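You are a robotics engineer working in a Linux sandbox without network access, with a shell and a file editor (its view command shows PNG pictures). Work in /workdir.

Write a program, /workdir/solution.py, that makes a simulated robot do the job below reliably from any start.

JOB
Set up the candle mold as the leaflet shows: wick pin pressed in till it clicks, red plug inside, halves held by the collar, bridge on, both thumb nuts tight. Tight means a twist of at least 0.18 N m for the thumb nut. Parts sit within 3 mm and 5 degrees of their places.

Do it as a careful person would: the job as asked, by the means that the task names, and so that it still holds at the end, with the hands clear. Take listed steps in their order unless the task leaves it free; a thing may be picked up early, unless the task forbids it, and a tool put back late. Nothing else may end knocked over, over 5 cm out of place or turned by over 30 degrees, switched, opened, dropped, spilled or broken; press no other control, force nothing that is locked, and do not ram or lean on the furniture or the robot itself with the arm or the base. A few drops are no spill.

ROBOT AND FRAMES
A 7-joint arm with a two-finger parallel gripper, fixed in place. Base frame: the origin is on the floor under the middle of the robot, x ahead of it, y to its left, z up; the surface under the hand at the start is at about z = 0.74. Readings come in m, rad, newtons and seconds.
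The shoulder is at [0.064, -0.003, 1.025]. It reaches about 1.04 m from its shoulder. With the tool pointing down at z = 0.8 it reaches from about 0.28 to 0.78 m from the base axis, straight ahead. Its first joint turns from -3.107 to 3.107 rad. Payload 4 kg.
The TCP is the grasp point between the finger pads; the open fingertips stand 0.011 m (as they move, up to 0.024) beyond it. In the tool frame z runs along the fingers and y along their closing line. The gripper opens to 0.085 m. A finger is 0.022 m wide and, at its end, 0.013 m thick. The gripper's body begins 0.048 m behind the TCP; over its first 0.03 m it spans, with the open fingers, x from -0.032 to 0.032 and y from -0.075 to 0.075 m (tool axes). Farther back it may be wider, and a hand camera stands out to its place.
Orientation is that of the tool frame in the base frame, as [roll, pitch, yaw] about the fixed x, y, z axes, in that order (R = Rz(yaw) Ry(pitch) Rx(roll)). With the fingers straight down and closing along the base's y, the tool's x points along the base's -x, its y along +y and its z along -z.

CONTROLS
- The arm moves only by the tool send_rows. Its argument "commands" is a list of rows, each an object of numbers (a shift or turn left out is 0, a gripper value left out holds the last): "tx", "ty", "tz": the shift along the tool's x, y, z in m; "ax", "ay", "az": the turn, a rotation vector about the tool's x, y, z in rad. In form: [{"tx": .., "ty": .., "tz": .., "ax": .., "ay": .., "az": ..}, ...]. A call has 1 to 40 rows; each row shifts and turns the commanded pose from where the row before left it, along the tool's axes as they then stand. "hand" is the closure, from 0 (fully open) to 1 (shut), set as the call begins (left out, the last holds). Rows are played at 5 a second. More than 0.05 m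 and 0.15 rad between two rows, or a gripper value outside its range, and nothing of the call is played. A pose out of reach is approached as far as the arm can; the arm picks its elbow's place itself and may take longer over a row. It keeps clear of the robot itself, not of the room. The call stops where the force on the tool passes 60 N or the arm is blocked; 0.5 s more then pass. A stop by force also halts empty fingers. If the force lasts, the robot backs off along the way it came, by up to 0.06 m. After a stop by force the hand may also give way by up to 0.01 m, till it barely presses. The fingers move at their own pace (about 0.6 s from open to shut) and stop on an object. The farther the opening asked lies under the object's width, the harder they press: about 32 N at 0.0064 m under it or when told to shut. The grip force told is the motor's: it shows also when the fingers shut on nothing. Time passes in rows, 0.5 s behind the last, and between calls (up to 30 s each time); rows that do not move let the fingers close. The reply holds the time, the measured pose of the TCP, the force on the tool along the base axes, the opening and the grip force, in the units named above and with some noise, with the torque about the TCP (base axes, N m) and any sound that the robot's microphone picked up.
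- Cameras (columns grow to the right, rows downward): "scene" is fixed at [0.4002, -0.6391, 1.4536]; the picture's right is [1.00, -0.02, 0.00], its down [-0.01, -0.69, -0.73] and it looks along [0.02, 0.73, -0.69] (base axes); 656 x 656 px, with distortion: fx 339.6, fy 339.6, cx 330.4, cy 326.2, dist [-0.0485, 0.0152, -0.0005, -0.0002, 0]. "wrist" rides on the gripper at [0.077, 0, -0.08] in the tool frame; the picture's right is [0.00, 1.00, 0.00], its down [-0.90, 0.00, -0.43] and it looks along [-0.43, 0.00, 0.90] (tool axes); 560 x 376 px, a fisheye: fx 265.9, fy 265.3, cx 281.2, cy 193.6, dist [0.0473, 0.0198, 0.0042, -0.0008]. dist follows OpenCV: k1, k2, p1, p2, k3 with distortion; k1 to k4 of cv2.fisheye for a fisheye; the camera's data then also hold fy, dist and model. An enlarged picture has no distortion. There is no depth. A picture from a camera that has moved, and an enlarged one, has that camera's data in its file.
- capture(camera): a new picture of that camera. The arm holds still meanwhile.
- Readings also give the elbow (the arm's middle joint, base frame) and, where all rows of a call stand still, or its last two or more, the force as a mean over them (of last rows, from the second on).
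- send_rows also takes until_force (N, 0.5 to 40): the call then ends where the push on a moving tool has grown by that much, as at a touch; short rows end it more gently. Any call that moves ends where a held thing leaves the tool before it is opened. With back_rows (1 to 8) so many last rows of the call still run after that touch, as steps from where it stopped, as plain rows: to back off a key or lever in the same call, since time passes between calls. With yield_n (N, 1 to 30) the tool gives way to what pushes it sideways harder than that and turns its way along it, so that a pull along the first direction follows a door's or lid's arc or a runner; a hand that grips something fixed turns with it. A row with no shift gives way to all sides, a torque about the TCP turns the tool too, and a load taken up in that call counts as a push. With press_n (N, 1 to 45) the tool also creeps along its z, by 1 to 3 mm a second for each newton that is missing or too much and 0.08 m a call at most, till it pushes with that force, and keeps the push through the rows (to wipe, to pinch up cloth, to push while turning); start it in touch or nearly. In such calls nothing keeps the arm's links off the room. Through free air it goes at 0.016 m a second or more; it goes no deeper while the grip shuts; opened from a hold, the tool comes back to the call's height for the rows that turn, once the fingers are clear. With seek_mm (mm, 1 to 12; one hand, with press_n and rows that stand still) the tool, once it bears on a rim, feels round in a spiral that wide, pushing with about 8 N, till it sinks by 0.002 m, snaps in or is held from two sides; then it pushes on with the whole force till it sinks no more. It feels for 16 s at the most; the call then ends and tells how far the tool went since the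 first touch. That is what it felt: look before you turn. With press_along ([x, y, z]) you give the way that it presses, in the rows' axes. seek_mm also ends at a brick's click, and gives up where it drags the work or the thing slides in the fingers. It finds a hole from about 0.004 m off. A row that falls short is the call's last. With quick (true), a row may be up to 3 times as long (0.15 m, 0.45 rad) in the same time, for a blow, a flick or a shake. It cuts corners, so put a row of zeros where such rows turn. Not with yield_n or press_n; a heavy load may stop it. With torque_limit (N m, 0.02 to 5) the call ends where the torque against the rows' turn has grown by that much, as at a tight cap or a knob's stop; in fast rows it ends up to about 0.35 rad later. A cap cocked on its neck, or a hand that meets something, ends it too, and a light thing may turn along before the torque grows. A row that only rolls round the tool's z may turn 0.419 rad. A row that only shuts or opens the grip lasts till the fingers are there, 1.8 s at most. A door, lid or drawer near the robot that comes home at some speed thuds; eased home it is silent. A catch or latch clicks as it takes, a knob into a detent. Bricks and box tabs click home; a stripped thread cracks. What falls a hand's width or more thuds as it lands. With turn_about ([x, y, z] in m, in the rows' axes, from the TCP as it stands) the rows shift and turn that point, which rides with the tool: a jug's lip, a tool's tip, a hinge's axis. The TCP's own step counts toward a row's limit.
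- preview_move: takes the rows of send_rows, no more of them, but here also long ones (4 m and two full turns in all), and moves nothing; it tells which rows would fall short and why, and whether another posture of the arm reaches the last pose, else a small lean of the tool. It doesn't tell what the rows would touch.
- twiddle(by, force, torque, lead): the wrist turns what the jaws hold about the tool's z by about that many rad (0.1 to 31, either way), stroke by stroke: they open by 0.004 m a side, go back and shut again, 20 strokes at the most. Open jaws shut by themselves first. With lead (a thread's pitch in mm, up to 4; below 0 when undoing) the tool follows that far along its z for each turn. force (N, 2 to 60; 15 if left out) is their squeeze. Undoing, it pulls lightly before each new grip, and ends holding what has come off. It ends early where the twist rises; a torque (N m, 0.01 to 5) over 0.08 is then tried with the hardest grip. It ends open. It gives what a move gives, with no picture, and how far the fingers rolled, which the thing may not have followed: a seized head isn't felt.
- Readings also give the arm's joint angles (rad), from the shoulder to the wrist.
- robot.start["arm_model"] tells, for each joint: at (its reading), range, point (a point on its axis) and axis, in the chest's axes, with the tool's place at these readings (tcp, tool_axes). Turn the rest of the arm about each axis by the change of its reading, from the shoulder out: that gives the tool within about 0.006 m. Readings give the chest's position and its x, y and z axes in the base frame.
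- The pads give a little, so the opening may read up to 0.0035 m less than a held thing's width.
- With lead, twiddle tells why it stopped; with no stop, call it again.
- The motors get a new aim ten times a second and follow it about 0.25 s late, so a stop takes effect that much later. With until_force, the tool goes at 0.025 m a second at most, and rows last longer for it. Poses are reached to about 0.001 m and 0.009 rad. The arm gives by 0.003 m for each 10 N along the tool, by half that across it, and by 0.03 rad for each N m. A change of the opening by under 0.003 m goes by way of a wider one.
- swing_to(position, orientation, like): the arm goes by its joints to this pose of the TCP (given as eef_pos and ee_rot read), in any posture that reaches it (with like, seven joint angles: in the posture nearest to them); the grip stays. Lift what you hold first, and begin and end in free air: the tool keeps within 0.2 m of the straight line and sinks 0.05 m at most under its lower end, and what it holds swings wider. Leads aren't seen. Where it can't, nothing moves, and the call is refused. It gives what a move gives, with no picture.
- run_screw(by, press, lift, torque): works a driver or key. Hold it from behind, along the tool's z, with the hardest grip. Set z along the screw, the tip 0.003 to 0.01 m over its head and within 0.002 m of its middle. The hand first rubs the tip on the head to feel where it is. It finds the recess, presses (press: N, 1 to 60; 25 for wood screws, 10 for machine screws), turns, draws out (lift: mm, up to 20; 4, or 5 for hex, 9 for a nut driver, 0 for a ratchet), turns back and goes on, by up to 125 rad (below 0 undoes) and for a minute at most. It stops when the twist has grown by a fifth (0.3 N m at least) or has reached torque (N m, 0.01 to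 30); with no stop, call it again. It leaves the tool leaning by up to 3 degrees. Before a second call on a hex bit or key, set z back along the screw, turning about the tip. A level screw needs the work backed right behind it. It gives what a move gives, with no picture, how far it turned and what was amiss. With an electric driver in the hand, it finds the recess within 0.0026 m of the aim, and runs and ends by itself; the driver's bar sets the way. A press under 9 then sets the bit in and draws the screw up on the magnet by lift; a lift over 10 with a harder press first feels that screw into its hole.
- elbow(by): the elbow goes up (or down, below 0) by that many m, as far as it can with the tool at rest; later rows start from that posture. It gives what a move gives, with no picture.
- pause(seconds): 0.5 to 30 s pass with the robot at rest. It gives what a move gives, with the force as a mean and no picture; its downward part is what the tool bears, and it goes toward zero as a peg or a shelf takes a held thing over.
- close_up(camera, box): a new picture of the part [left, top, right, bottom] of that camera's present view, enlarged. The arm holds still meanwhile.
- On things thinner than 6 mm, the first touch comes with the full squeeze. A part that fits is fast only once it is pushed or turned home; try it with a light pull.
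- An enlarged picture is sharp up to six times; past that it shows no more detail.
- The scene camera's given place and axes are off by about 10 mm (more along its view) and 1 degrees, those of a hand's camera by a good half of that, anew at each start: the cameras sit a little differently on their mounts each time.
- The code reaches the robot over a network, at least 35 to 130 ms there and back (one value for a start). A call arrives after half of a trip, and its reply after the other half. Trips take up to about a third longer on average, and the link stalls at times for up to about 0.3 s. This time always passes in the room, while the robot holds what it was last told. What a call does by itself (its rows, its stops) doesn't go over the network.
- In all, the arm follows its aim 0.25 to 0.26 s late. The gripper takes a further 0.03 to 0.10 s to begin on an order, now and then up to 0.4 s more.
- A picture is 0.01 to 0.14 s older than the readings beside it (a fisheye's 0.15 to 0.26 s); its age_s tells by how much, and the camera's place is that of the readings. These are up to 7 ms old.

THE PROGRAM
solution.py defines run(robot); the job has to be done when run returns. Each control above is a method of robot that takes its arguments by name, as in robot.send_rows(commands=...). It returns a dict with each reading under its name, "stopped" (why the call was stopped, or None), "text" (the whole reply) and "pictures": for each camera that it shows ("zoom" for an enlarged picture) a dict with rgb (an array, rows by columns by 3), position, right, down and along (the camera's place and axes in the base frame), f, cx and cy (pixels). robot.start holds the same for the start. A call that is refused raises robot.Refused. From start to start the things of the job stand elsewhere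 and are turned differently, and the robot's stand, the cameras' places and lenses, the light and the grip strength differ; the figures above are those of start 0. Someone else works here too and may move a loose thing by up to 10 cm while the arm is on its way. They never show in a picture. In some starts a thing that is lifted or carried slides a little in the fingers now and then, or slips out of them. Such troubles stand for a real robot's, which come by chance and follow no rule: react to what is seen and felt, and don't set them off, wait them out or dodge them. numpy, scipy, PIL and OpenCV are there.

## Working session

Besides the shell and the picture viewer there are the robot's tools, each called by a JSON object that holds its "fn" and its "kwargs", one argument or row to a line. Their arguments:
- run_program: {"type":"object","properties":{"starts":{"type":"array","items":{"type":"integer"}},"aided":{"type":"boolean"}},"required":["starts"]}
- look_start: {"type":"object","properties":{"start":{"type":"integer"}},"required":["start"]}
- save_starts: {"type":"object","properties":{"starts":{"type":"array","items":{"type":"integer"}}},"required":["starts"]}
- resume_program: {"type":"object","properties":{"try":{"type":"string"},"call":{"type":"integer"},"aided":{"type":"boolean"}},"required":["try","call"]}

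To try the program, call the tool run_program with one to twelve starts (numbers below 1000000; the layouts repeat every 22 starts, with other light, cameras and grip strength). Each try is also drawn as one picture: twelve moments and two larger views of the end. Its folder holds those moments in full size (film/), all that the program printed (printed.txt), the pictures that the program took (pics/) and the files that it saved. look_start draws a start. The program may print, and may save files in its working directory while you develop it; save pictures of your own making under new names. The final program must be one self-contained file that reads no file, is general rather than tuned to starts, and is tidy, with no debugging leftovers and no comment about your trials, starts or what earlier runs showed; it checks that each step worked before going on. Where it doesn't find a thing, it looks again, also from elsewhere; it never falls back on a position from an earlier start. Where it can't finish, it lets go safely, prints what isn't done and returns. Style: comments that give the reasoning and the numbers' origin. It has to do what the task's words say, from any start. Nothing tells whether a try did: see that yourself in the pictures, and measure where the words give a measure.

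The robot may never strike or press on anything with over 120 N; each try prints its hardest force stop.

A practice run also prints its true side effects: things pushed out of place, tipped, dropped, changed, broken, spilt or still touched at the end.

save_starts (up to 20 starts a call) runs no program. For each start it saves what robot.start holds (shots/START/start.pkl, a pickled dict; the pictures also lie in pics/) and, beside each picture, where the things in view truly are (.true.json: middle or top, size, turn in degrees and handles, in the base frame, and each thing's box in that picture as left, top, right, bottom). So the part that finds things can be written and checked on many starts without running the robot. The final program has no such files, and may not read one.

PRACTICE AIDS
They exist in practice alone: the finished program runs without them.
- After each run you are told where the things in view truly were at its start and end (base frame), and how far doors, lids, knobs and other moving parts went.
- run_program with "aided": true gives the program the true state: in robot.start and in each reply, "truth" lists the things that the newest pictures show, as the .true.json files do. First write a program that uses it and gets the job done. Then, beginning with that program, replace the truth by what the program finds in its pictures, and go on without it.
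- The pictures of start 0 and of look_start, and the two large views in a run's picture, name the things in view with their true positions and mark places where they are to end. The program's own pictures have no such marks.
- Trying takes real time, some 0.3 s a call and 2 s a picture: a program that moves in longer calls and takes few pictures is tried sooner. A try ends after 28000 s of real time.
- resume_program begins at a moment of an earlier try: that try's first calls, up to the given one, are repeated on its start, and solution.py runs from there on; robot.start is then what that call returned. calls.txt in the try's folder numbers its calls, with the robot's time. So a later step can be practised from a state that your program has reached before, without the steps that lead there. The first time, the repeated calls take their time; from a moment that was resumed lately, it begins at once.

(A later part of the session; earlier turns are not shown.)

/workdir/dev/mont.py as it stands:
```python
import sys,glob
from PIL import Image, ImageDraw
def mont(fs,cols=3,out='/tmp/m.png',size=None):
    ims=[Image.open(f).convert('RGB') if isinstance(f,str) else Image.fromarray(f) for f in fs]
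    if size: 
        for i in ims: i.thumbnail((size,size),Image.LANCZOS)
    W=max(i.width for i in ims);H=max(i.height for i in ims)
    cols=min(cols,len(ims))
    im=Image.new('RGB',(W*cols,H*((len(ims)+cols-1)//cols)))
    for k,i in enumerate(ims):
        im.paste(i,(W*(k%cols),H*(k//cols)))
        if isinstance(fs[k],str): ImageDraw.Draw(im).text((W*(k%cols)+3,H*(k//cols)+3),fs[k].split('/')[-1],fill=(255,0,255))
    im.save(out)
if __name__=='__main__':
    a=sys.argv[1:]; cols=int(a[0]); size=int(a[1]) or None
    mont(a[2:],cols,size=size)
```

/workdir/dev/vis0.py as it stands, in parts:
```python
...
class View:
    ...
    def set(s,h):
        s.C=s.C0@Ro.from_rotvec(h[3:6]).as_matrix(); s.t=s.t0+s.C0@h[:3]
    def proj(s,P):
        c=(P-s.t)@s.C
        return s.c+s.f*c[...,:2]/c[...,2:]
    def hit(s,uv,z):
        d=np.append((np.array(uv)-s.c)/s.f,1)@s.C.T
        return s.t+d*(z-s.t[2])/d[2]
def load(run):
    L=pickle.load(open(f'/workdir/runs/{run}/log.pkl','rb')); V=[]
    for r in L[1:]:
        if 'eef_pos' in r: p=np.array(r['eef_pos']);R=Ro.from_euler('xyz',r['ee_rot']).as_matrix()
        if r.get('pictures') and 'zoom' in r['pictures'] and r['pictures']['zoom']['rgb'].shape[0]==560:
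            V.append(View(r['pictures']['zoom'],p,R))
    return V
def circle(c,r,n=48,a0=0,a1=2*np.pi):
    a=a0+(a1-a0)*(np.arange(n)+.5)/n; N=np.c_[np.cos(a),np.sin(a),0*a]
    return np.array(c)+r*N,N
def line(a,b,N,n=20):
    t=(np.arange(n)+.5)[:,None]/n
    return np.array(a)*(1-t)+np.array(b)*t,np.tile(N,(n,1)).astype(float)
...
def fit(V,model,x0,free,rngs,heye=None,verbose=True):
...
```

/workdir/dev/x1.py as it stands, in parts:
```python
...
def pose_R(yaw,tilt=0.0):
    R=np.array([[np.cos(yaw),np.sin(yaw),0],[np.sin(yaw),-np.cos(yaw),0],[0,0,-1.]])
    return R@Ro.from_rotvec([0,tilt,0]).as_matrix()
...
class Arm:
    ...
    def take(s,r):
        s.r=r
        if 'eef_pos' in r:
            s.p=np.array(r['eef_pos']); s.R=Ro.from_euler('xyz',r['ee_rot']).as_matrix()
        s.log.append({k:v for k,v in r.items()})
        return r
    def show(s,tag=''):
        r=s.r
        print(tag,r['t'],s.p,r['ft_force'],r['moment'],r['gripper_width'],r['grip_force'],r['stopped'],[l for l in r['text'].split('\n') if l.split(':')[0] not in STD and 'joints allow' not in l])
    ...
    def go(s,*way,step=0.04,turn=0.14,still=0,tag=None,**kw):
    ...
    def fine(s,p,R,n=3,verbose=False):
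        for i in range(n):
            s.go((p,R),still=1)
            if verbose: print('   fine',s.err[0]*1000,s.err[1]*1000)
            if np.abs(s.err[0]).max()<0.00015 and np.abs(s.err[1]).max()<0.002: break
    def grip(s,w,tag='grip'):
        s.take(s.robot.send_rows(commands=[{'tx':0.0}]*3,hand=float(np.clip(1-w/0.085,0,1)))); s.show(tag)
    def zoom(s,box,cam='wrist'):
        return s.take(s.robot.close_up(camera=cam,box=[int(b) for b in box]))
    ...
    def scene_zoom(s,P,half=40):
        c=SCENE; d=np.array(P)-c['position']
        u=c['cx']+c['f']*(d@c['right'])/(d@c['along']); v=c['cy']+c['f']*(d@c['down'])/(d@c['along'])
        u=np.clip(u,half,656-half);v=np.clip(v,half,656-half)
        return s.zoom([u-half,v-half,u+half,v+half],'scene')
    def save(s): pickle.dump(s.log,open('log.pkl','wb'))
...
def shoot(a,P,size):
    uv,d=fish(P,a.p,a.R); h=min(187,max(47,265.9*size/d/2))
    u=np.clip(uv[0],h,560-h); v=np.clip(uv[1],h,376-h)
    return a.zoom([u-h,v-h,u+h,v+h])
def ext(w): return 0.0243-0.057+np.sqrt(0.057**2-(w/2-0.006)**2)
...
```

```bash
cd /workdir; d=$(ls -d runs/* | tail -1); echo $d; head -c 2500 $d/printed.txt; tail -3 $d/calls.txt; cd $d/pics; python3 ../../../dev/mont.py 5 390 $(ls *zoom.png)
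```

```text
runs/006_start2
over 2.9 [0.6725 0.455  0.9495] [-0.2, 0.0, 0.2] [0.0, 0.0, 0.01] 0.0342 0.0 None []
     err [ 0.0008 -0.001   0.001 ] [ 0.0032 -0.001   0.0001] [0.71, 0.948, -0.182, 0.798, 0.56, 1.091, 2.166]
elbow 3.8 [0.6724 0.4551 0.9495] [0.0, 0.3, 1.1] [-0.02, 0.01, -0.02] 0.0342 0.0 None ['out of reach, approached as far as the arm can: row 1']
[0.71, 0.948, -0.182, 0.798, 0.56, 1.091, 2.166]
view 6.2 [0.6732 0.4715 0.9201] [0.2, -0.8, 0.0] [0.01, 0.01, 0.04] 0.0342 0.0 None ['out of reach, approached as far as the arm can: row 4 (row 4: joint 4 at its end (1 is at the shoulder); short by 0.004 m and 0.052 rad)']
     err [-0.0019 -0.0067  0.0101] [-0.0003 -0.0033  0.1682] [0.838, 1.325, -0.035, 0.04, 0.511, 1.609, 1.93]
view 8.6 [0.6672 0.4559 0.9099] [0.8, 0.3, 0.4] [-0.01, 0.0, -0.01] 0.0342 0.1 None ['mean force: [-0.15, 0.01, -0.25]']
     err [-0.001  -0.0001 -0.0001] [ 0.0031 -0.001  -0.0059] [0.724, 0.965, -0.148, 0.885, 0.569, 0.997, 2.107]
at 10.1 [0.7027 0.4556 0.848 ] [-0.2, 0.4, 0.2] [-0.03, -0.02, -0.01] 0.0342 0.1 None []
     err [ 0.001  -0.0004 -0.0005] [-0.0032  0.001   0.0049] [0.695, 1.101, -0.147, 0.789, 0.578, 0.944, 2.138]
   fine [-1.2469  0.2     0.069 ] [-3.1487 -1.0104  4.8687]
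   fine [0.6531 0.     0.169 ] [ 4.0172 -3.0133 -4.3848]
   fine [-0.1469  0.3    -0.031 ] [-0.3439  8.0006 -3.7865]
grip 14.7 [0.7015 0.4556 0.8487] [-0.1, -1.0, 0.3] [-0.06, -0.03, -0.03] 0.0051 25.3 None ['mean force: [-0.03, -0.68, 0.13]']
lift 16.7 [0.7015 0.4561 0.8834] [1.4, 0.2, -1.3] [-0.02, 0.0, -0.02] 0.0051 25.1 None ['mean force: [-0.27, -0.04, -0.11]']
     err [ 0.      0.0005 -0.0003] [ 0.0032 -0.002   0.0053] [0.691, 1.061, -0.162, 0.766, 0.569, 0.997, 2.166]
carry 20.2 [0.6132 0.2218 0.9773] [-0.9, 0.3, -0.6] [-0.08, -0.01, -0.01] 0.0051 25.1 None []
     err [-0.0013  0.001   0.0008] [-0.002  -0.0027  0.0006] [0.483, 0.501, -0.101, 1.555, 0.564, 0.791, 2.037]
   fine [0.5384 0.057  0.369 ] [ 6.8824  4.7133 -1.4493]
   fine [-0.1616 -0.043   0.069 ] [-5.0075 -0.0088 -1.2764]
   fine [ 0.0384 -0.343   0.269 ] [ 4.4049 -2.9426 -0.9065]
22 25.0 s close_up
23 25.1 s close_up
24 25.2 s close_up
```

View /tmp/m.png

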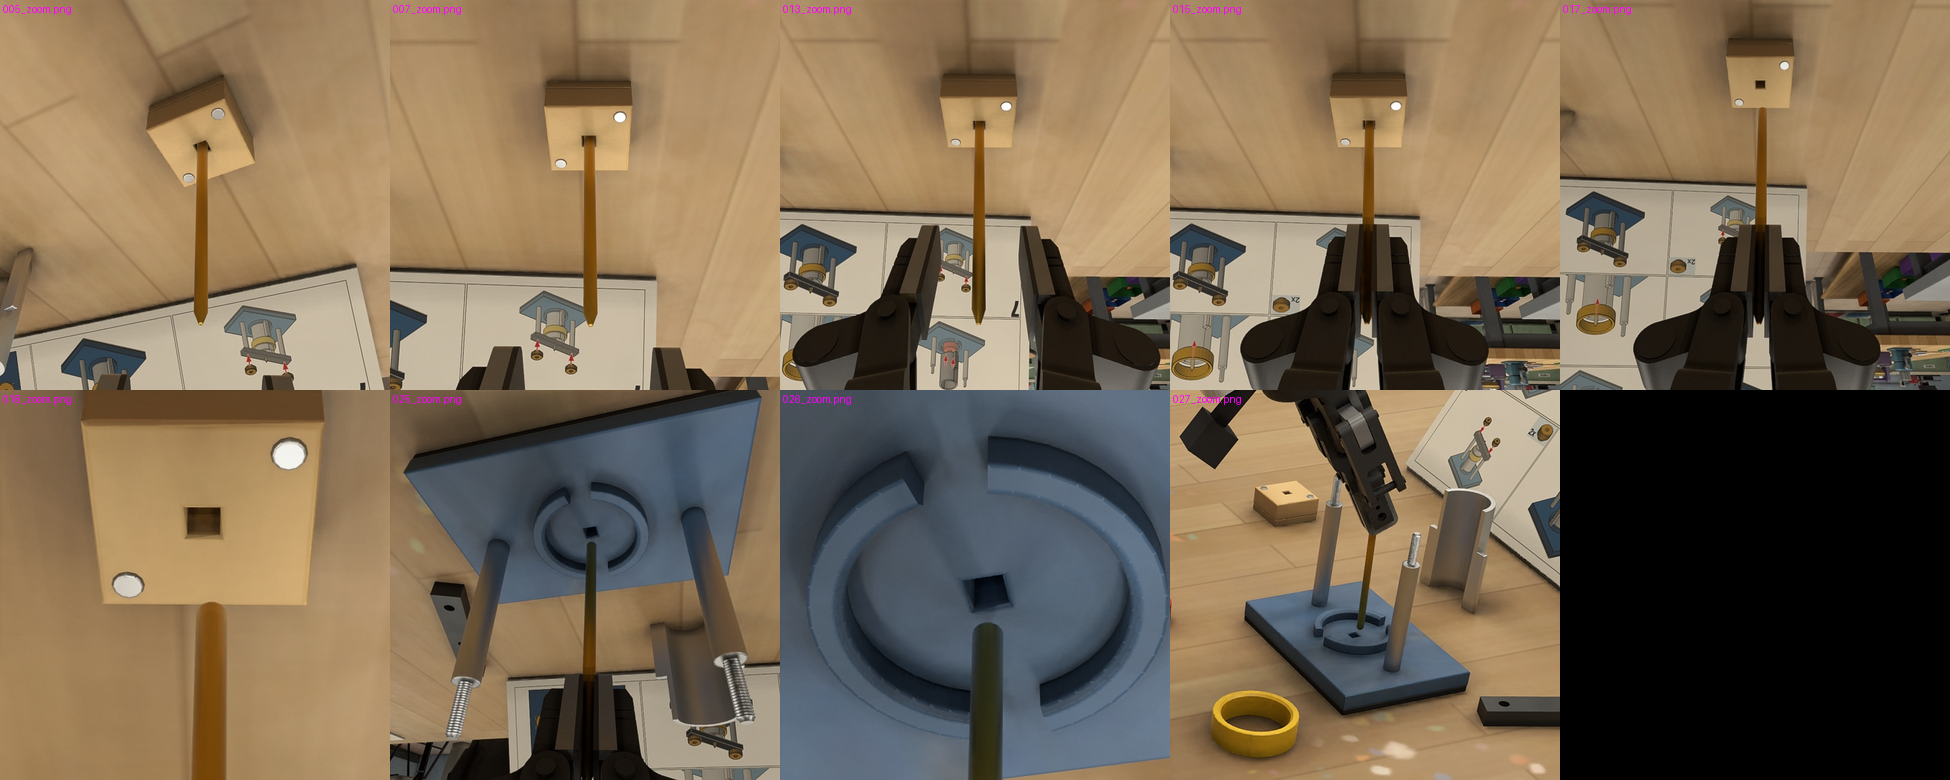

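```bash
cd /workdir/dev && cat > e4.py <<'E'
def run(robot):
    a=Arm(robot)
    tipT=a.R.T@(np.array([0.6425,0.219,0.7605])-a.p)
    tip=lambda: a.p+a.R@tipT
    t0=tip(); R0=a.R
    def step(d,still=0):
        t=a.R.T@np.array(d)*1e-3
        a.take(robot.send_rows(commands=[dict(tx=t[0],ty=t[1],tz=t[2])]+[{'tx':0.0}]*still))
        print(d,((tip()-t0)*1000).round(2),(Ro.from_matrix(a.R@R0.T).as_rotvec()*1000).round(1))
    step([0,0,0]);step([0,0,0]);step([0,0,5])
    for d in ([.2,0,0],[-.2,0,0],[0,.2,0],[0,-.2,0],[0,0,-1]):
        for i in range(5): step(d)
    step([0,0,0]);step([0,0,0])
E
cat x1.py e4.py > ../solution.py
```

```text
(no output)
```

{"fn": "resume_program", "kwargs": {
  "try": "006_start2",
  "call": 24
}}

```text
start 2: the program ran to its end; ended at 48 s after 30 calls; force stops 0; side effects: pillar pin is still touched; picture: runs/007_start2/film.png
truly, at the start (base frame, m): mold plug middle [0.519, 0.32, 0.749], turned 5.0 degrees; mold half middle [0.767, 0.276, 0.78], turned 7.0 degrees; mold half middle [0.496, 0.427, 0.78], turned 174.0 degrees; mold collar middle [0.521, 0.144, 0.749], turned -87.0 degrees; wick bridge middle [0.74, 0.087, 0.746], turned 160.0 degrees; wick pin middle [0.709, 0.456, 0.804], turned 180.0 degrees; thumb nut middle [0.54, 0.003, 0.748], turned -38.0 degrees; thumb nut middle [0.62, -0.027, 0.748], turned -89.0 degrees; mold foot middle [0.64, 0.22, 0.799], turned -90.0 degrees
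truly, at the end (base frame, m): mold plug middle [0.519, 0.32, 0.749], turned 5.0 degrees; mold half middle [0.767, 0.276, 0.78], turned 7.0 degrees; mold half middle [0.496, 0.427, 0.78], turned 174.0 degrees; mold collar middle [0.521, 0.144, 0.749], turned -87.0 degrees; wick bridge middle [0.74, 0.087, 0.746], turned 160.0 degrees; wick pin middle [0.642, 0.22, 0.817], turned 169.0 degrees; thumb nut middle [0.54, 0.003, 0.748], turned -38.0 degrees; thumb nut middle [0.62, -0.027, 0.748], turned -89.0 degrees; mold foot middle [0.64, 0.22, 0.799], turned -90.0 degrees; leaflet middle [0.943, 0.289, 0.873], turned -93.0 degrees; clay bowl bead middle [0.67, -0.185, 0.751], turned -70.0 degrees; clay wheel bead middle [0.58, -0.185, 0.748], turned -70.0 degrees
[0, 0, 0] [-0.2   0.04 -0.12] [ 0.4  2.  -0. ]
[0, 0, 0] [-0.2   0.04 -0.12] [ 0.4  2.  -0. ]
[0, 0, 5] [ 0.6  -0.46  5.08] [ 0.4  2.  -0. ]
[0.2, 0, 0] [ 0.2  -0.06  4.88] [ 0.4  2.  -0. ]
[0.2, 0, 0] [ 0.2  -0.16  4.78] [ 0.4  2.  -0. ]
[0.2, 0, 0] [ 0.2  -0.06  4.78] [ 0.4  2.  -0. ]
[0.2, 0, 0] [ 0.9  -0.66  4.78] [ 0.4  2.  -0. ]
[0.2, 0, 0] [ 0.8  -0.56  4.88] [ 0.4  2.  -0. ]
[-0.2, 0, 0] [1.3  0.24 5.08] [ 0.4  2.  -0. ]
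[-0.2, 0, 0] [1.3  0.24 4.98] [ 0.4  2.  -0. ]
[-0.2, 0, 0] [-0.1  -0.26  4.58] [ 0.4  2.  -0. ]
[-0.2, 0, 0] [0.5  0.24 4.48] [ 0.4  2.  -0. ]
[-0.2, 0, 0] [0.5  0.24 4.48] [ 0.4  2.  -0. ]
[0, 0.2, 0] [0.5  0.24 4.58] [ 0.4  2.  -0. ]
[0, 0.2, 0] [0.5  0.24 4.58] [ 0.4  2.  -0. ]
[0, 0.2, 0] [0.5  0.24 4.58] [ 0.4  2.  -0. ]
[0, 0.2, 0] [0.5  0.24 4.58] [ 0.4  2.  -0. ]
[0, 0.2, 0] [0.9  1.04 4.48] [ 0.4  2.  -0. ]
[0, -0.2, 0] [ 0.7 -0.2  5.5] [0. 0. 0.]
[0, -0.2, 0] [ 0.5  -0.06  5.28] [ 0.4  2.  -0. ]
[0, -0.2, 0] [ 0.5  -0.06  5.18] [ 0.4  2.  -0. ]
[0, -0.2, 0] [ 0.5  -0.06  5.28] [ 0.4  2.  -0. ]
[0, -0.2, 0] [ 0.5  -0.06  5.28] [ 0.4  2.  -0. ]
[0, 0, -1] [0.7  0.04 3.98] [ 0.4  2.  -0. ]
[0, 0, -1] [0.4  0.34 2.98] [ 0.4  2.  -0. ]
[0, 0, -1] [0.6  0.34 1.78] [ 0.4  2.  -0. ]
[0, 0, -1] [0.3  0.24 0.38] [ 0.4  2.  -0. ]
[0, 0, -1] [ 0.8  0.2 -0.5] [0. 0. 0.]
[0, 0, 0] [ 0.6   0.34 -0.52] [ 0.4  2.  -0. ]
[0, 0, 0] [ 0.6   0.34 -0.52] [ 0.4  2.  -0. ]
```

```bash
cd /workdir/dev && cat > e4.py <<'E'
def run(robot):
    a=Arm(robot)
    def step(d,w=(0,0,0),still=1):
        t=a.R.T@np.array(d)*1e-3; w=a.R.T@np.array(w)*1e-3
        a.take(robot.send_rows(commands=[dict(tx=t[0],ty=t[1],tz=t[2],ax=w[0],ay=w[1],az=w[2])]+[{'tx':0.0}]*still))
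        a.zoom([150,30,410,290]); a.log[-1]['d']=(d,(a.R@w*1e3).round(1))
    step([0,0,0]);step([0,0,5])
    for d in ([.2,0,0],[-.2,0,0],[0,.2,0],[0,-.2,0]):
        for i in range(6): step(d)
    for w in ([2,0,0],[-2,0,0]):
        for i in range(6): step([0,0,0],w)
    a.save()
E
cat x1.py e4.py > ../solution.py
```

```text
(no output)
```

{"fn": "resume_program", "kwargs": {
  "try": "006_start2",
  "call": 24
}}

```text
start 2: the program ran to its end; ended at 65 s after 76 calls; force stops 0; side effects: pillar pin is still touched; picture: runs/008_start2/film.png
truly, at the start (base frame, m): mold plug middle [0.519, 0.32, 0.749], turned 5.0 degrees; mold half middle [0.767, 0.276, 0.78], turned 7.0 degrees; mold half middle [0.496, 0.427, 0.78], turned 174.0 degrees; mold collar middle [0.521, 0.144, 0.749], turned -87.0 degrees; wick bridge middle [0.74, 0.087, 0.746], turned 160.0 degrees; wick pin middle [0.709, 0.456, 0.804], turned 180.0 degrees; thumb nut middle [0.54, 0.003, 0.748], turned -38.0 degrees; thumb nut middle [0.62, -0.027, 0.748], turned -89.0 degrees; mold foot middle [0.64, 0.22, 0.799], turned -90.0 degrees
truly, at the end (base frame, m): mold plug middle [0.519, 0.32, 0.749], turned 5.0 degrees; mold half middle [0.767, 0.276, 0.78], turned 7.0 degrees; mold half middle [0.496, 0.427, 0.78], turned 174.0 degrees; mold collar middle [0.521, 0.144, 0.749], turned -87.0 degrees; wick bridge middle [0.74, 0.087, 0.746], turned 160.0 degrees; wick pin middle [0.641, 0.22, 0.822], turned 169.0 degrees; thumb nut middle [0.54, 0.003, 0.748], turned -38.0 degrees; thumb nut middle [0.62, -0.027, 0.748], turned -89.0 degrees; mold foot middle [0.64, 0.22, 0.799], turned -90.0 degrees; leaflet middle [0.943, 0.289, 0.873],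 turned -93.0 degrees; clay bowl bead middle [0.67, -0.185, 0.751], turned -70.0 degrees; clay wheel bead middle [0.58, -0.185, 0.748], turned -70.0 degrees
```

```bash
cd /workdir/dev && cat > an1.py <<'E'
from vis0 import *
import sys
run=sys.argv[1]
V=load(run); L=[r for r in pickle.load(open(f'/workdir/runs/{run}/log.pkl','rb'))]
D=[r['d'] for r in L if 'd' in r]; J=[r['joint angles'] for r in L[2:] if 'joint angles' in r]
x=pickle.load(open('x005_cam.pkl','rb'))
B=Ro.from_rotvec([x['b0'],x['b1'],x['b2']]).as_matrix()
def model(y,v):
    out=[];a,b,z=x['a'],x['b'],x['z']; Rz=Ro.from_euler('z',x['yaw']).as_matrix(); o=np.array([x['x'],x['y'],0])
    def add(PN,w,sil=0):
        P,N=PN;P=P@Rz.T+o;N=N@Rz.T
        out.append((P,N,w,(((v.t-P)*N).sum(1)*sil<=0)))
    for s in (1,-1):
        add(line([s*b,-a*.95,z],[s*b,a*.95,z],[s,0,0],60),[-1,0,1],1)
        add(line([-b*.95,s*a,z],[b*.95,s*a,z],[0,s,0],60),[-1,0,1],1)
        h=x['hole']; z2=x['z2']
        add(line([s*h,-h*.7,z2],[s*h,h*.7,z2],[s,0,0],10),[-.3,-.3,-.3])
        add(line([-h*.7,s*h,z2],[h*.7,s*h,z2],[0,s,0],10),[-.3,-.3,-.3])
        add(circle([0,0,x['zr']],x['ro'],40,s*.3,s*2.84),[.3,.3,.3],-1)
    return out
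h=np.array([x['h%d'%i] for i in range(6)])
piv=np.array([.64,.22,.756])
for v in V: v.Cg,v.tg=B@v.C0,v.t0.copy()
ref=V[0]
def heye(v,y):
    Q=Ro.from_rotvec([y['r0'],y['r1'],y['r2']]).as_matrix()
    v.C0=Q@ref.Cg; v.t0=piv+Q@(ref.tg-piv)+[y['t0'],y['t1'],y['t2']]; v.set(h)
y=dict(r0=0,r1=0,r2=0,t0=0,t1=0,t2=0); first=None
for v,d,j in zip(V,D,J):
    y,r=fit([v],model,y,list(y),[14,6,3,2],heye,verbose=False)
    m=np.array(list(y.values()))*1000
    if first is None: first=m
    m=m-first
    Qc=v.Cg@ref.Cg.T; tc=v.tg-piv-Qc@(ref.tg-piv)
    Qe=v.R@ref.R.T; te=v.p-piv-Qe@(ref.p-piv)
    print(d[0],d[1],'seen',m[3:].round(2),m[:3].round(1),'cam',(tc*1e3).round(2),(Ro.from_matrix(Qc).as_rotvec()*1e3).round(1),'eef',(te*1e3).round(2),(Ro.from_matrix(Qe).as_rotvec()*1e3).round(1))
E
python3 an1.py 008_start2
```

```text
[0, 0, 0] [0. 0. 0.] seen [0. 0. 0.] [0. 0. 0.] cam [ 0.  0. -0.] [0. 0. 0.] eef [0. 0. 0.] [0. 0. 0.]
[0, 0, 5] [0. 0. 0.] seen [ 0.23 -0.11  5.23] [-0.1 -0.5 -0.7] cam [0.33 0.   4.82] [ 0.2 -0.3 -0.3] eef [ 0.21 -0.04  5.21] [-0.4 -2.   0. ]
[0.2, 0, 0] [0. 0. 0.] seen [0.05 0.01 4.88] [-0.8 -0.4 -0.3] cam [0.2 0.1 4.7] [ 0.1 -0.  -0.1] eef [-0.1  0.   4.9] [0. 0. 0.]
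[0.2, 0, 0] [0. 0. 0.] seen [ 1.08 -0.4   4.76] [-0.5 -0.3 -0.3] cam [ 0.99 -0.28  4.39] [-0.1  0.1  0.3] eef [ 0.8 -0.3  4.7] [0. 0. 0.]
[0.2, 0, 0] [0. 0. 0.] seen [ 1.   -0.29  4.87] [-0.3 -0.6 -0.1] cam [ 1.   -0.16  4.5 ] [0.1 0.  0.2] eef [ 0.9 -0.3  4.9] [0. 0. 0.]
[0.2, 0, 0] [0. 0. 0.] seen [ 0.99 -0.26  4.84] [-0.6 -0.9 -0.4] cam [ 1.   -0.16  4.5 ] [0.1 0.  0.2] eef [ 0.9 -0.3  4.8] [0. 0. 0.]
[0.2, 0, 0] [0. 0. 0.] seen [ 1.01 -0.28  4.85] [-0.3 -0.7 -0. ] cam [ 1.01 -0.15  4.5 ] [ 0.1 -0.   0.4] eef [ 0.9 -0.3  4.8] [0. 0. 0.]
[0.2, 0, 0] [0. 0. 0.] seen [ 1.96 -0.77  4.72] [-0.5 -0.5 -0.6] cam [ 1.83 -0.52  4.55] [-0.2  0.5  0.1] eef [ 1.9 -0.6  4.7] [0. 0. 0.]
[-0.2, 0, 0] [0. 0. 0.] seen [ 1.98 -0.62  4.82] [-0.4 -0.3 -0.2] cam [ 1.87 -0.5   4.67] [-0.1  0.3  0.1] eef [ 1.9 -0.5  4.9] [0. 0. 0.]
[-0.2, 0, 0] [0. 0. 0.] seen [ 1.96 -0.62  4.78] [-0.6 -0.3 -0.2] cam [ 1.86 -0.5   4.67] [-0.1  0.3  0.1] eef [ 1.9 -0.5  4.9] [0. 0. 0.]
[-0.2, 0, 0] [0. 0. 0.] seen [ 1.   -0.17  4.83] [-0.8 -0.6 -0.1] cam [ 1.   -0.25  4.59] [ 0.3 -0.   0.1] eef [ 1.01 -0.34  4.91] [-0.4 -2.   0. ]
[-0.2, 0, 0] [0. 0. 0.] seen [ 1.02 -0.27  4.71] [-0.7 -0.1 -0.3] cam [ 0.98 -0.27  4.48] [0.1 0.2 0.2] eef [ 0.8 -0.4  4.8] [0. 0. 0.]
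[-0.2, 0, 0] [0. 0. 0.] seen [ 1.03 -0.3   4.74] [-0.6 -0.3 -0.3] cam [ 0.98 -0.37  4.48] [0.1 0.1 0.1] eef [ 0.8 -0.4  4.8] [0. 0. 0.]
[-0.2, 0, 0] [0. 0. 0.] seen [ 1.02 -0.27  4.73] [-0.8 -0.6 -0.6] cam [ 0.98 -0.27  4.48] [0.1 0.1 0.1] eef [ 0.8 -0.4  4.8] [0. 0. 0.]
[0, 0.2, 0] [0. 0. 0.] seen [ 1.01 -0.26  4.74] [-0.7 -0.1 -0.3] cam [ 0.98 -0.26  4.48] [0.1 0.1 0.2] eef [ 0.8 -0.4  4.8] [0. 0. 0.]
[0, 0.2, 0] [0. 0. 0.] seen [ 1.02 -0.27  4.74] [-0.7 -0.5 -0.3] cam [ 0.98 -0.26  4.48] [0.1 0.1 0.2] eef [ 0.8 -0.4  4.8] [0. 0. 0.]
[0, 0.2, 0] [0. 0. 0.] seen [ 1.01 -0.28  4.75] [-0.9 -0.6 -0.6] cam [ 0.98 -0.27  4.48] [0.1 0.1 0.1] eef [ 0.8 -0.4  4.8] [0. 0. 0.]
[0, 0.2, 0] [0. 0. 0.] seen [0.32 1.03 4.76] [-0.5 -0.7 -0.1] cam [0.4  1.04 4.5 ] [0.1 0.  0.2] eef [0.3 1.  4.8] [0. 0. 0.]
[0, 0.2, 0] [0. 0. 0.] seen [0.35 0.97 4.71] [-0.4 -0.7 -0.3] cam [0.41 1.04 4.6 ] [ 0.  -0.   0.3] eef [0.3 1.  4.9] [0. 0. 0.]
[0, 0.2, 0] [0. 0. 0.] seen [0.98 0.84 5.22] [ 0.4 -1.2 -0.8] cam [0.84 1.05 5.02] [ 0.  -0.2  0.4] eef [0.91 0.96 5.31] [-0.4 -2.   0. ]
[0, -0.2, 0] [0. 0. 0.] seen [0.77 0.87 5.09] [-0.4 -0.6 -0.5] cam [0.8  0.94 4.9 ] [0.  0.  0.3] eef [0.7 0.9 5.2] [0. 0. 0.]
[0, -0.2, 0] [0. 0. 0.] seen [0.77 0.88 5.09] [-0.2 -0.5 -0.2] cam [0.8  0.94 4.9 ] [0.  0.  0.3] eef [0.7 0.9 5.2] [0. 0. 0.]
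[0, -0.2, 0] [0. 0. 0.] seen [0.75 0.89 5.12] [-0.3 -0.7 -0.5] cam [0.81 0.94 4.9 ] [ 0.1 -0.   0.3] eef [0.7 0.9 5.2] [0. 0. 0.]
[0, -0.2, 0] [0. 0. 0.] seen [0.77 0.88 5.1 ] [-0.1 -0.5 -0.1] cam [0.81 0.94 4.9 ] [ 0.  -0.   0.3] eef [0.7 0.9 5.2] [0. 0. 0.]
[0, -0.2, 0] [0. 0. 0.] seen [ 0.58 -0.13  5.02] [-0.5 -0.2  0.2] cam [0.5  0.15 4.99] [ 0.4  0.  -0. ] eef [ 0.71 -0.24  5.31] [-0.4 -2.   0. ]
[0, -0.2, 0] [0. 0. 0.] seen [ 0.5  -0.05  4.96] [-0.4 -0.6 -0.2] cam [0.47 0.13 4.77] [0.2 0.2 0. ] eef [ 0.4 -0.1  5.1] [0. 0. 0.]
[0, 0, 0] [ 2.  0. -0.] seen [ 0.51 -0.06  5.  ] [-0.1 -0.5  0. ] cam [0.47 0.14 4.87] [ 0.3  0.2 -0. ] eef [ 0.5 -0.1  5.2] [0. 0. 0.]
[0, 0, 0] [ 2.  0. -0.] seen [ 0.49 -0.04  5.  ] [-0.3 -0.4 -0. ] cam [0.47 0.13 4.87] [0.2 0.2 0. ] eef [ 0.5 -0.1  5.2] [0. 0. 0.]
[0, 0, 0] [ 2.  0. -0.] seen [-0.02 -0.13  5.75] [5.  2.3 5.9] cam [0.05 0.44 5.29] [6.1 3.5 6.3] eef [ 0.17 -0.04  5.68] [4.  2.2 5.9]
[0, 0, 0] [ 2. -0. -0.] seen [-0.09  0.35  5.23] [5.9 3.  6.4] cam [0.02 0.43 5.06] [5.9 3.7 6.4] eef [0.07 0.06 5.38] [4.  2.2 5.9]
[0, 0, 0] [ 2. -0. -0.] seen [-0.08  0.36  5.32] [5.9 2.4 6.1] cam [0.04 0.45 5.18] [6.  3.6 6.5] eef [0.07 0.06 5.48] [4.  2.2 5.9]
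[0, 0, 0] [ 2. -0.  0.] seen [0.12 1.59 5.16] [14.5 -0.5  5.9] cam [0.08 1.7  5.16] [14.4  0.4  6.4] eef [0.38 1.52 5.31] [13.1 -1.7  5.2]
[0, 0, 0] [-2. -0.  0.] seen [0.11 1.67 4.89] [13.8  0.3  6.3] cam [0.04 1.7  4.92] [14.2  0.7  6.5] eef [0.07 1.48 5.  ] [13.5  0.3  7.2]
[0, 0, 0] [-2.  0.  0.] seen [0.01 1.02 5.  ] [6.6 2.4 6.4] cam [-0.05  1.27  4.68] [6.1 3.5 6.5] eef [-0.03  0.76  5.08] [4.  2.2 5.9]
[0, 0, 0] [-2.  0.  0.] seen [-0.11  0.88  4.94] [5.5 2.9 6.3] cam [-0.04  1.17  4.79] [6.2 3.5 6.4] eef [-0.03  0.56  5.08] [4.  2.2 5.9]
[0, 0, 0] [-2.  0.  0.] seen [-0.14  0.87  4.92] [5.7 3.1 6.3] cam [-0.05  1.17  4.78] [6.2 3.5 6.4] eef [-0.03  0.56  5.08] [4.  2.2 5.9]
[0, 0, 0] [-2.  0.  0.] seen [-0.12  0.89  4.94] [5.3 3.1 6. ] cam [-0.04  1.17  4.79] [6.3 3.4 6.4] eef [-0.03  0.56  5.08] [4.  2.2 5.9]
```

```bash
cd /workdir/dev && cat > an2.py <<'E'
from vis0 import *
from mont import mont
V=load('006_start2'); x=pickle.load(open('x005_cam.pkl','rb'))
B=Ro.from_rotvec([x['b0'],x['b1'],x['b2']]).as_matrix()
for v in V:
    v.C0=B@v.C0; v.t0=v.t0+[0.64-x['x'],0.22-x['y'],0.858-x['ztop']]; v.set(np.array([x['h%d'%i] for i in range(6)]))
v=V[-1]
print(v.proj(np.array([.64,.22,.756])), v.hit([298,350],0.7605+.001), v.p)
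mont([cv2.resize(V[5].rgb[270:370,250:350],None,fx=6,fy=6,interpolation=cv2.INTER_CUBIC),cv2.resize(v.rgb[260:400,230:370],None,fx=4.3,fy=4.3,interpolation=cv2.INTER_CUBIC),cv2.resize(V[1].rgb[400:500,240:340],None,fx=6,fy=6,interpolation=cv2.INTER_CUBIC)])
E
python3 an2.py
```

```text
[293.9524 292.16  ] [0.644  0.2197 0.7615] [0.6345 0.2205 0.8628]
```

View /tmp/m.png

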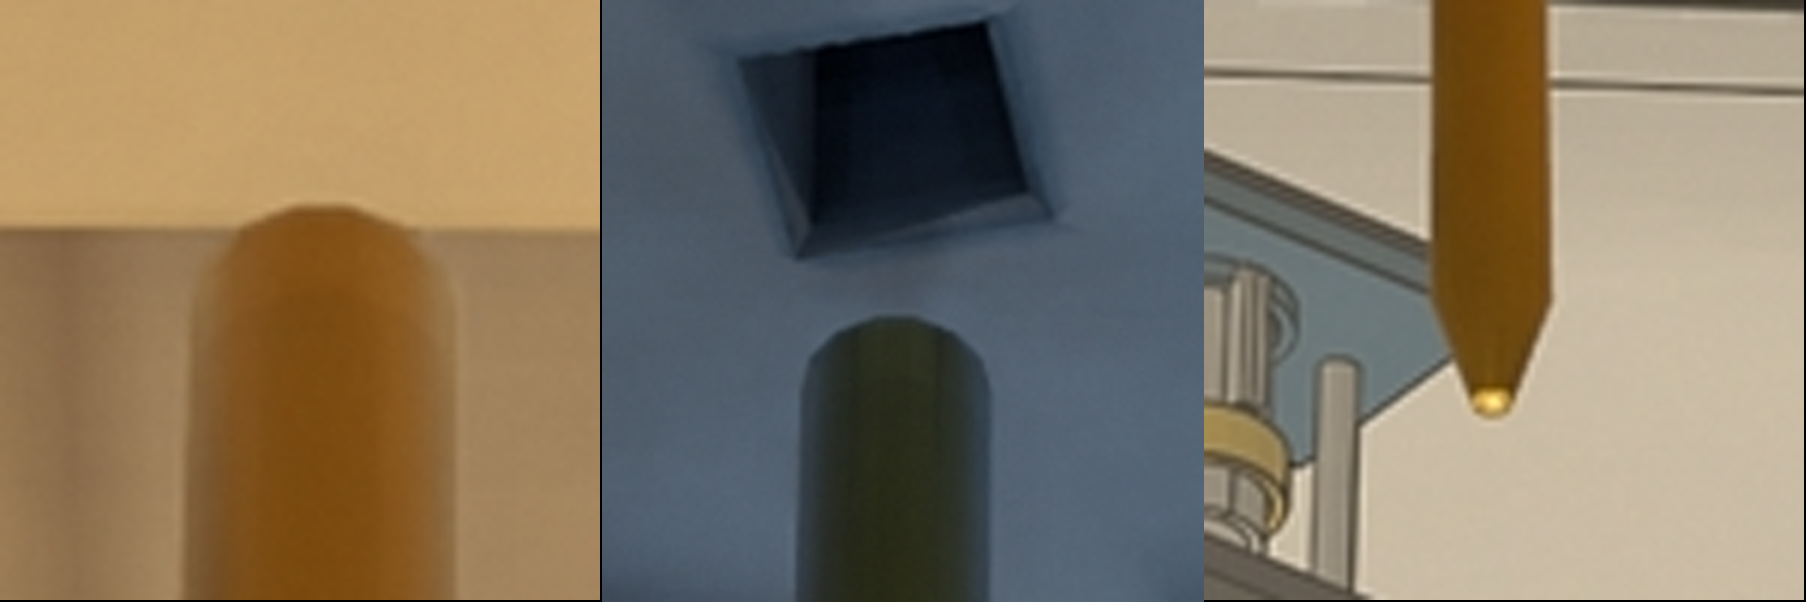

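```bash
cd /workdir/dev && cat > e5.py <<'E'
def run(robot):
    a=Arm(robot)
    F=np.array([0.6401,0.2197,0.756])
    endT=a.R.T@(np.array([0.6441,0.2194,0.7607])-a.p)
    ax=np.array([0.6405,0.2197,0.852])-[0.6441,0.2194,0.7607]; ax/=np.linalg.norm(ax)
    R=Ro.from_rotvec(np.cross(ax,Z)).as_matrix()@a.R
    end=lambda: a.p+a.R@endT
    a.go((F+0.004*Z-R@endT,R),still=1); print(end()-F)
    for i in range(2):
        a.go((a.p+(F+0.003*Z-end()),a.R),still=1); print(end()-F)
    a.go((a.p-0.02*Z,a.R),step=0.002,until_force=3,tag='touch'); print(end()-F)
    for i in range(12):
        t=a.R.T@(-0.001*Z)
        a.take(robot.send_rows(commands=[dict(tx=t[0],ty=t[1],tz=t[2]),{'tx':0},{'tx':0}])); a.show('push'); print(end()-F)
        if a.r['ft_force'][2]>35 or 'click' in a.r['text']: break
    shoot(a,F+0.04*Z,0.15)
    a.grip(0.025)
    a.go((a.p+0.06*Z,a.R),tag='up'); shoot(a,F+0.04*Z,0.15)
    # plug
    P=np.array([0.5194,0.3196,0.74]); R=pose_R(0.8)
    a.go((P+0.17*Z,pose_R(2.0)),(P+0.12*Z,R),hand=0.35)
    G=P+(0.009+ext(0.037))*Z
    a.go((G+0.03*Z,R),still=2); shoot(a,P+0.018*Z,0.06)
    a.go((G,R),step=0.015,tag='at plug'); 
    a.grip(0.030); bot=a.R.T@(P-a.p)
    a.go((G+0.14*Z,R),still=2,tag='lifted'); shoot(a,a.p+a.R@bot+0.018*Z,0.06)
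    R=pose_R(np.pi/2)
    a.go((F+0.115*Z-R@bot,R)); a.fine(F+0.110*Z-R@bot,R,2,True); shoot(a,a.p+a.R@bot+0.018*Z,0.06); a.scene_zoom(F+0.08*Z)
    a.go((F+0.020*Z-R@bot,R),step=0.005,until_force=4,tag='plug down'); print(a.p+a.R@bot-F)
    a.go((a.p+0.002*Z,R)); a.scene_zoom(F+0.08*Z)
    a.grip(0.048)
    a.take(robot.pause(seconds=1)); a.show()
    a.go((F+0.17*Z,R),still=2,tag='up'); shoot(a,F+0.04*Z,0.15); a.scene_zoom(F+0.08*Z)
    a.save()
E
cat x1.py e5.py > ../solution.py
cat > last.sh <<'E'
#!/bin/bash
# usage: last.sh cols size  -> montage of the last run's zooms
cd /workdir; d=$(ls -d runs/* | tail -1); echo $d; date; tail -1 $d/calls.txt; cd $d/pics; python3 /workdir/dev/mont.py $1 $2 $(ls *zoom.png)
E
chmod +x last.sh
```

```text
(no output)
```

{"fn": "resume_program", "kwargs": {
  "try": "006_start2",
  "call": 24
}}

```text
start 2: the program ran to its end; ended at 67 s after 40 calls; force stops 0; side effects: none; picture: runs/009_start2/film.png
truly, at the start (base frame, m): mold plug middle [0.519, 0.32, 0.749], turned 5.0 degrees; mold half middle [0.767, 0.276, 0.78], turned 7.0 degrees; mold half middle [0.496, 0.427, 0.78], turned 174.0 degrees; mold collar middle [0.521, 0.144, 0.749], turned -87.0 degrees; wick bridge middle [0.74, 0.087, 0.746], turned 160.0 degrees; wick pin middle [0.709, 0.456, 0.804], turned 180.0 degrees; thumb nut middle [0.54, 0.003, 0.748], turned -38.0 degrees; thumb nut middle [0.62, -0.027, 0.748], turned -89.0 degrees; mold foot middle [0.64, 0.22, 0.799], turned -90.0 degrees
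truly, at the end (base frame, m): mold plug middle [0.491, 0.389, 0.758], turned -68.0 degrees; mold half middle [0.767, 0.276, 0.78], turned 7.0 degrees; mold half middle [0.496, 0.428, 0.78], turned 175.0 degrees; mold collar middle [0.521, 0.144, 0.749], turned -87.0 degrees; wick bridge middle [0.74, 0.087, 0.746], turned 160.0 degrees; wick pin middle [0.642, 0.22, 0.802], turned 169.0 degrees; thumb nut middle [0.54, 0.003, 0.748], turned -38.0 degrees; thumb nut middle [0.62, -0.027, 0.748], turned -89.0 degrees; mold foot middle [0.64, 0.22, 0.799], turned -90.0 degrees; leaflet middle [0.943, 0.289, 0.873], turned -93.0 degrees; clay bowl bead middle [0.67, -0.185, 0.751], turned -70.0 degrees; clay wheel bead middle [0.58, -0.185, 0.748], turned -70.0 degrees
1.34, -0.3, 8.4]']
[ 0.001   0.0005 -0.0066]
push 41.4 [0.6354 0.221  0.8514] [-1.9, 0.1, 8.8] [0.0, 0.1, 0.0] 0.005 25.4 None ['mean force: [-1.98, 0.17, 9.51]']
[ 0.001   0.0004 -0.0068]
push 42.5 [0.6354 0.2207 0.849 ] [-0.9, 0.8, 6.8] [0.04, 0.01, -0.01] 0.005 25.2 None ['mean force: [-0.75, 0.48, 6.79]', 'heard: snap']
[ 0.0011  0.0002 -0.0092]
push 43.7 [0.6355 0.221  0.8475] [-0.8, 0.1, 8.1] [-0.03, 0.04, 0.0] 0.005 25.7 None ['mean force: [-1.27, -0.08, 7.53]']
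[ 0.0011  0.0003 -0.0107]
grip 45.6 [0.6351 0.2193 0.8466] [-1.0, -2.4, -0.1] [0.01, 0.0, 0.03] 0.0244 0.1 None ['mean force: [-0.53, -1.52, -0.06]']
up 46.5 [0.6348 0.2207 0.9039] [0.7, -0.4, 0.1] [-0.02, -0.05, -0.01] 0.0247 0.1 None []
     err [-0.0003  0.0014 -0.0027] [ 0.0033 -0.0017  0.0018] [0.445, 0.639, -0.106, 1.553, 0.597, 0.679, 2.007]
at plug 53.0 [0.5191 0.3198 0.7722] [0.6, -0.2, 0.1] [0.03, 0.03, -0.03] 0.0557 0.1 None []
     err [-0.0003  0.0002  0.0003] [0.0011 0.0011 0.006 ] [0.707, 0.887, 0.183, 1.422, -0.192, 0.85, 0.344]
grip 54.4 [0.5186 0.321  0.7721] [-0.5, 0.4, 0.9] [0.0, 0.0, 0.0] 0.0367 17.0 None ['mean force: [-0.07, -0.03, 0.35]']
lifted 56.1 [0.5191 0.3194 0.9115] [-0.1, 0.1, -0.3] [-0.01, -0.03, -0.02] 0.0367 16.7 None ['mean force: [-0.11, 0.12, 0.61]']
     err [-0.0003 -0.0002 -0.0004] [-0.0025  0.0003 -0.002 ] [0.716, 0.702, 0.201, 1.286, -0.138, 1.168, 0.291]
   fine [-0.1023  0.2438  1.0025] [ 2.0004 -0.5914  1.2031]
   fine [-0.1023  0.3438 -0.1975] [ 2.0004 -0.5914  1.2031]
plug down 61.4 [0.6383 0.2218 0.8919] [0.0, 0.9, -0.5] [0.01, -0.02, 0.02] 0.0367 16.3 stopped in row 4: the force on the tool changed by as much as was asked; the commanded pose now lies on the row's line, as far along as the tool got ["stopped in row 4: the force on the tool changed by as much as was asked; the commanded pose now lies on the row's line, as far along as the tool got"]
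     err [-0.0002  0.0016  0.0838] [ 0.002  -0.0006  0.0012] [0.38, 0.864, 0.04, 1.019, -0.035, 1.258, 1.229]
[-0.0002  0.0017  0.1038]
grip 63.7 [0.6381 0.2207 0.8942] [-0.3, -0.2, 0.7] [-0.02, 0.01, 0.01] 0.0481 0.1 None ['mean force: [0.21, -0.04, -0.02]']
 65.2 [0.6381 0.2207 0.8942] [0.2, 0.1, 0.1] [0.0, -0.01, -0.02] 0.0481 0.1 None ['mean force: [0.01, 0.01, 0.14]']
up 66.4 [0.639  0.2204 0.9264] [0.6, 0.2, 0.6] [-0.02, 0.02, 0.0] 0.0481 0.0 None ['mean force: [-0.41, -0.27, 0.62]']
     err [-0.0011  0.0007  0.0004] [ 0.002  -0.0016  0.0022] [0.375, 0.838, 0.038, 0.958, -0.03, 1.344, 1.227]
```

```bash
/workdir/dev/last.sh 5 390; head -c 1500 /workdir/runs/009_start2/printed.txt
```

```text
runs/009_start2
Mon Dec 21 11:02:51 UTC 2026
64 66.6 s close_up
[0.0002 0.     0.004 ]
[-0.0006  0.0002  0.0029]
[ 0.0002 -0.0003  0.0024]
touch 29.7 [0.6353 0.2209 0.855 ] [0.2, 0.2, -0.3] [0.01, -0.01, 0.01] 0.005 25.1 stopped in row 6: the force on the tool changed by as much as was asked; the commanded pose now lies on the row's line, as far along as the tool got ["stopped in row 6: the force on the tool changed by as much as was asked; the commanded pose now lies on the row's line, as far along as the tool got"]
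     err [0.0006 0.0005 0.0144] [0. 0. 0.] [0.485, 0.71, -0.042, 1.6, 0.635, 0.564, 1.934]
[ 0.0008  0.0002 -0.0032]
push 30.9 [0.6353 0.2209 0.855 ] [0.0, 0.1, -0.1] [0.03, 0.0, -0.03] 0.005 24.8 None ['mean force: [0.02, 0.05, -0.37]']
[ 0.0008  0.0002 -0.0032]
push 32.1 [0.6353 0.221  0.855 ] [-0.4, -0.8, 2.7] [0.0, -0.04, -0.03] 0.005 25.1 None ['mean force: [-0.27, 0.12, 1.91]']
[ 0.0008  0.0003 -0.0032]
push 33.2 [0.6349 0.221  0.8537] [-0.6, 0.1, 3.8] [0.05, 0.02, 0.02] 0.005 25.3 None ['mean force: [-0.37, -0.21, 2.9]']
[ 0.0006  0.0006 -0.0045]
push 34.4 [0.6351 0.2212 0.8536] [-0.9, -0.4, 4.7] [-0.03, 0.0, 0.01] 0.005 25.2 None ['mean force: [-0.32, -0.18, 4.02]']
[ 0.0006  0.0005 -0.0046]
push 35.6 [0.6351 0.2211 0.8533] [-0.5, -0.1, 5.7] [-0.03, 0.05, -0.01] 0.005 24.9 None ['mean force: [-0.89, -0.26, 5.09]']
[ 0.0006  0.0004 -0.0049]
push 36.7 [0.6351 0.2212 0.8532] [-0.9, -0.5, 5.2] [-0.03, 0.05, -0.02] 0.005 24.8 None ['mean force: [-0.75, -0.24, 5.36]']
[ 0.0006  0.0005 -0.005 ]
push 37.9 [0.6351 0.2209 0.852
```

View /tmp/m.png

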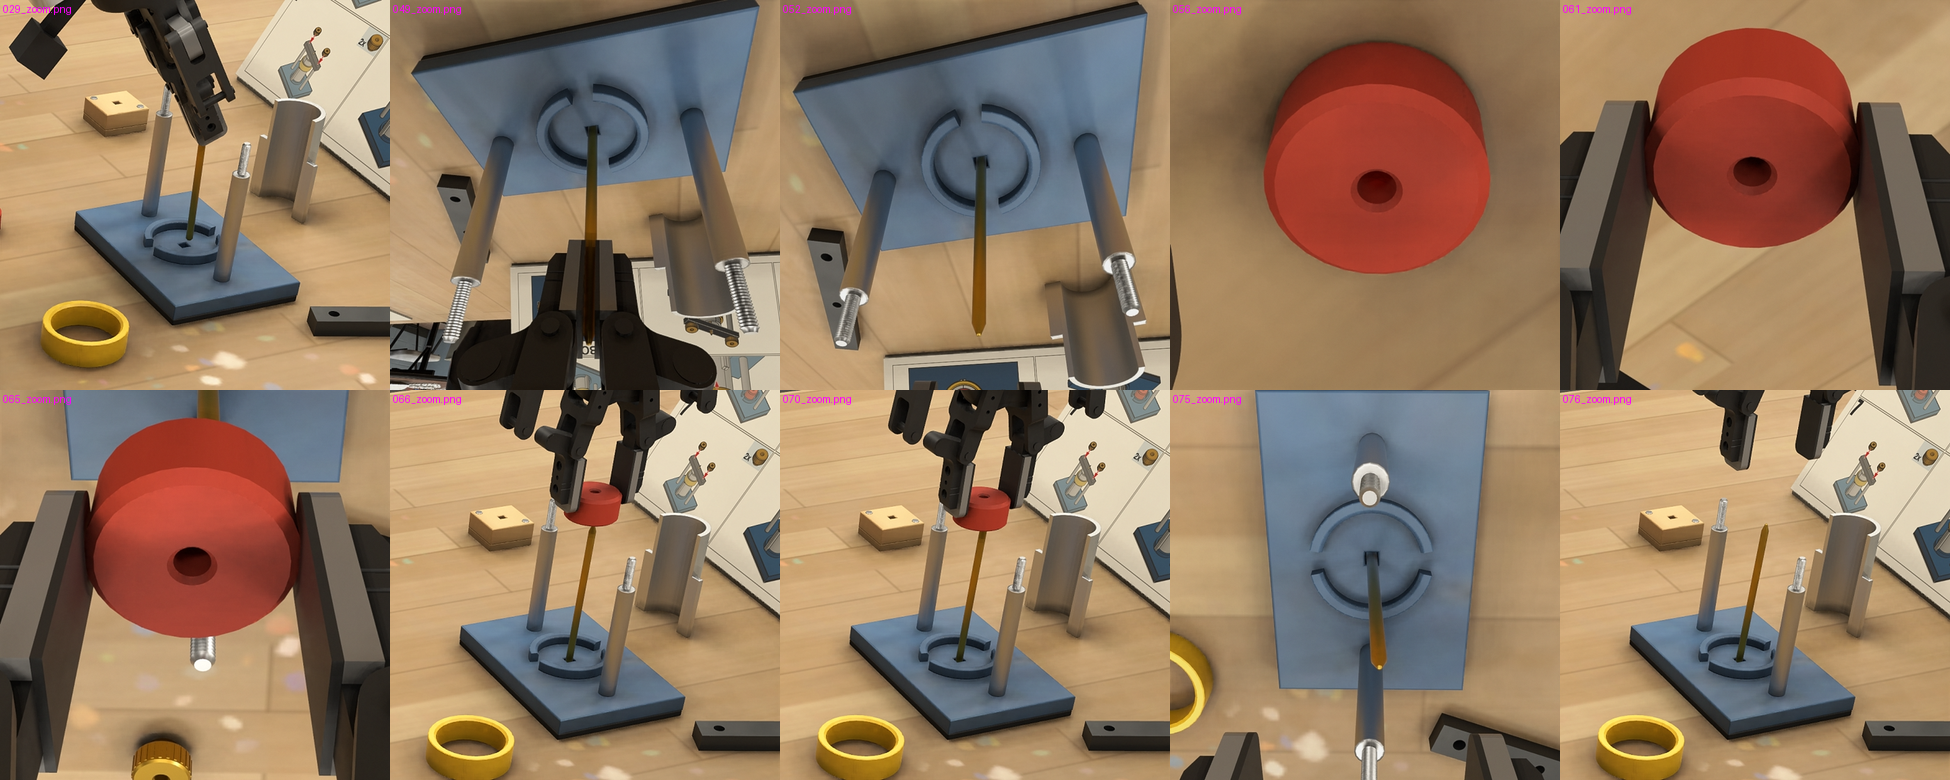

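```bash
cd /workdir/dev; sed -n '24,50p' ../runs/009_start2/calls.txt | tr '\n' ';'; grep -A1 push ../runs/009_start2/printed.txt | cut -c1-150 | tail -14 | head -6; cat > e6.py <<'E'
def run(robot):
    a=Arm(robot); a.show('start')
    F=np.array([0.6401,0.2197,0.756])
    R=a.R; p0=a.p.copy()
    for i in range(4):
        t=a.R.T@(-0.001*Z)
        a.take(robot.send_rows(commands=[dict(tx=2*t[0],ty=2*t[1],tz=2*t[2]),{'tx':0},{'tx':0}])); a.show('push')
        if a.r['ft_force'][2]>22: break
    a.go((a.p+0.0045*Z,R),step=0.002,still=3,tag='relax')
    a.go((a.p+0.002*Z,R),step=0.002,still=3,tag='pull')
    a.go((a.p-0.002*Z,R),step=0.002,still=3,tag='relax')
    a.grip(0.025)
    a.go((a.p+0.06*Z,a.R),tag='up')
    R=pose_R(np.pi/2)
    def look():
        a.go((F+0.17*Z,R),still=3,hand=0.6); shoot(a,F+0.1*Z,0.06)
    look()
    for dx in (-0.002,0.003):
        a.go((F+[dx,0,0.115],R),still=1); a.grip(0.0); a.grip(0.0); a.grip(0.03)
        look()
    a.save()
E
cat x1.py e6.py > ../solution.py
```

```text
24 25.1 s close_up;25 26.1 s send_rows;26 27.1 s send_rows;27 28.0 s send_rows;28 29.7 s send_rows;29 30.9 s send_rows;30 32.1 s send_rows;31 33.2 s send_rows;32 34.4 s send_rows;33 35.6 s send_rows;34 36.7 s send_rows;35 37.9 s send_rows;36 39.0 s send_rows;37 40.2 s send_rows;38 41.4 s send_rows;39 42.5 s send_rows;40 43.7 s send_rows;41 43.8 s close_up;42 45.6 s send_rows;43 46.5 s send_rows;44 46.6 s close_up;45 50.6 s send_rows;46 51.9 s send_rows;47 52.0 s close_up;48 53.0 s send_rows;49 54.4 s send_rows;50 56.1 s send_rows;push 36.7 [0.6351 0.2212 0.8532] [-0.9, -0.5, 5.2] [-0.03, 0.05, -0.02] 0.005 24.8 None ['mean force: [-0.75, -0.24, 5.36]']
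[ 0.0006  0.0005 -0.005 ]
push 37.9 [0.6351 0.2209 0.8525] [0.2, 0.1, 6.9] [0.06, 0.05, 0.06] 0.005 25.3 None ['mean force: [-0.77, 0.07, 6.62]']
[ 0.0007  0.0003 -0.0057]
push 39.0 [0.6351 0.221  0.852 ] [-1.9, -0.5, 7.0] [0.0, 0.03, 0.0] 0.005 24.9 None ['mean force: [-1.26, -0.44, 7.6]']
[ 0.0007  0.0004 -0.0062]
```

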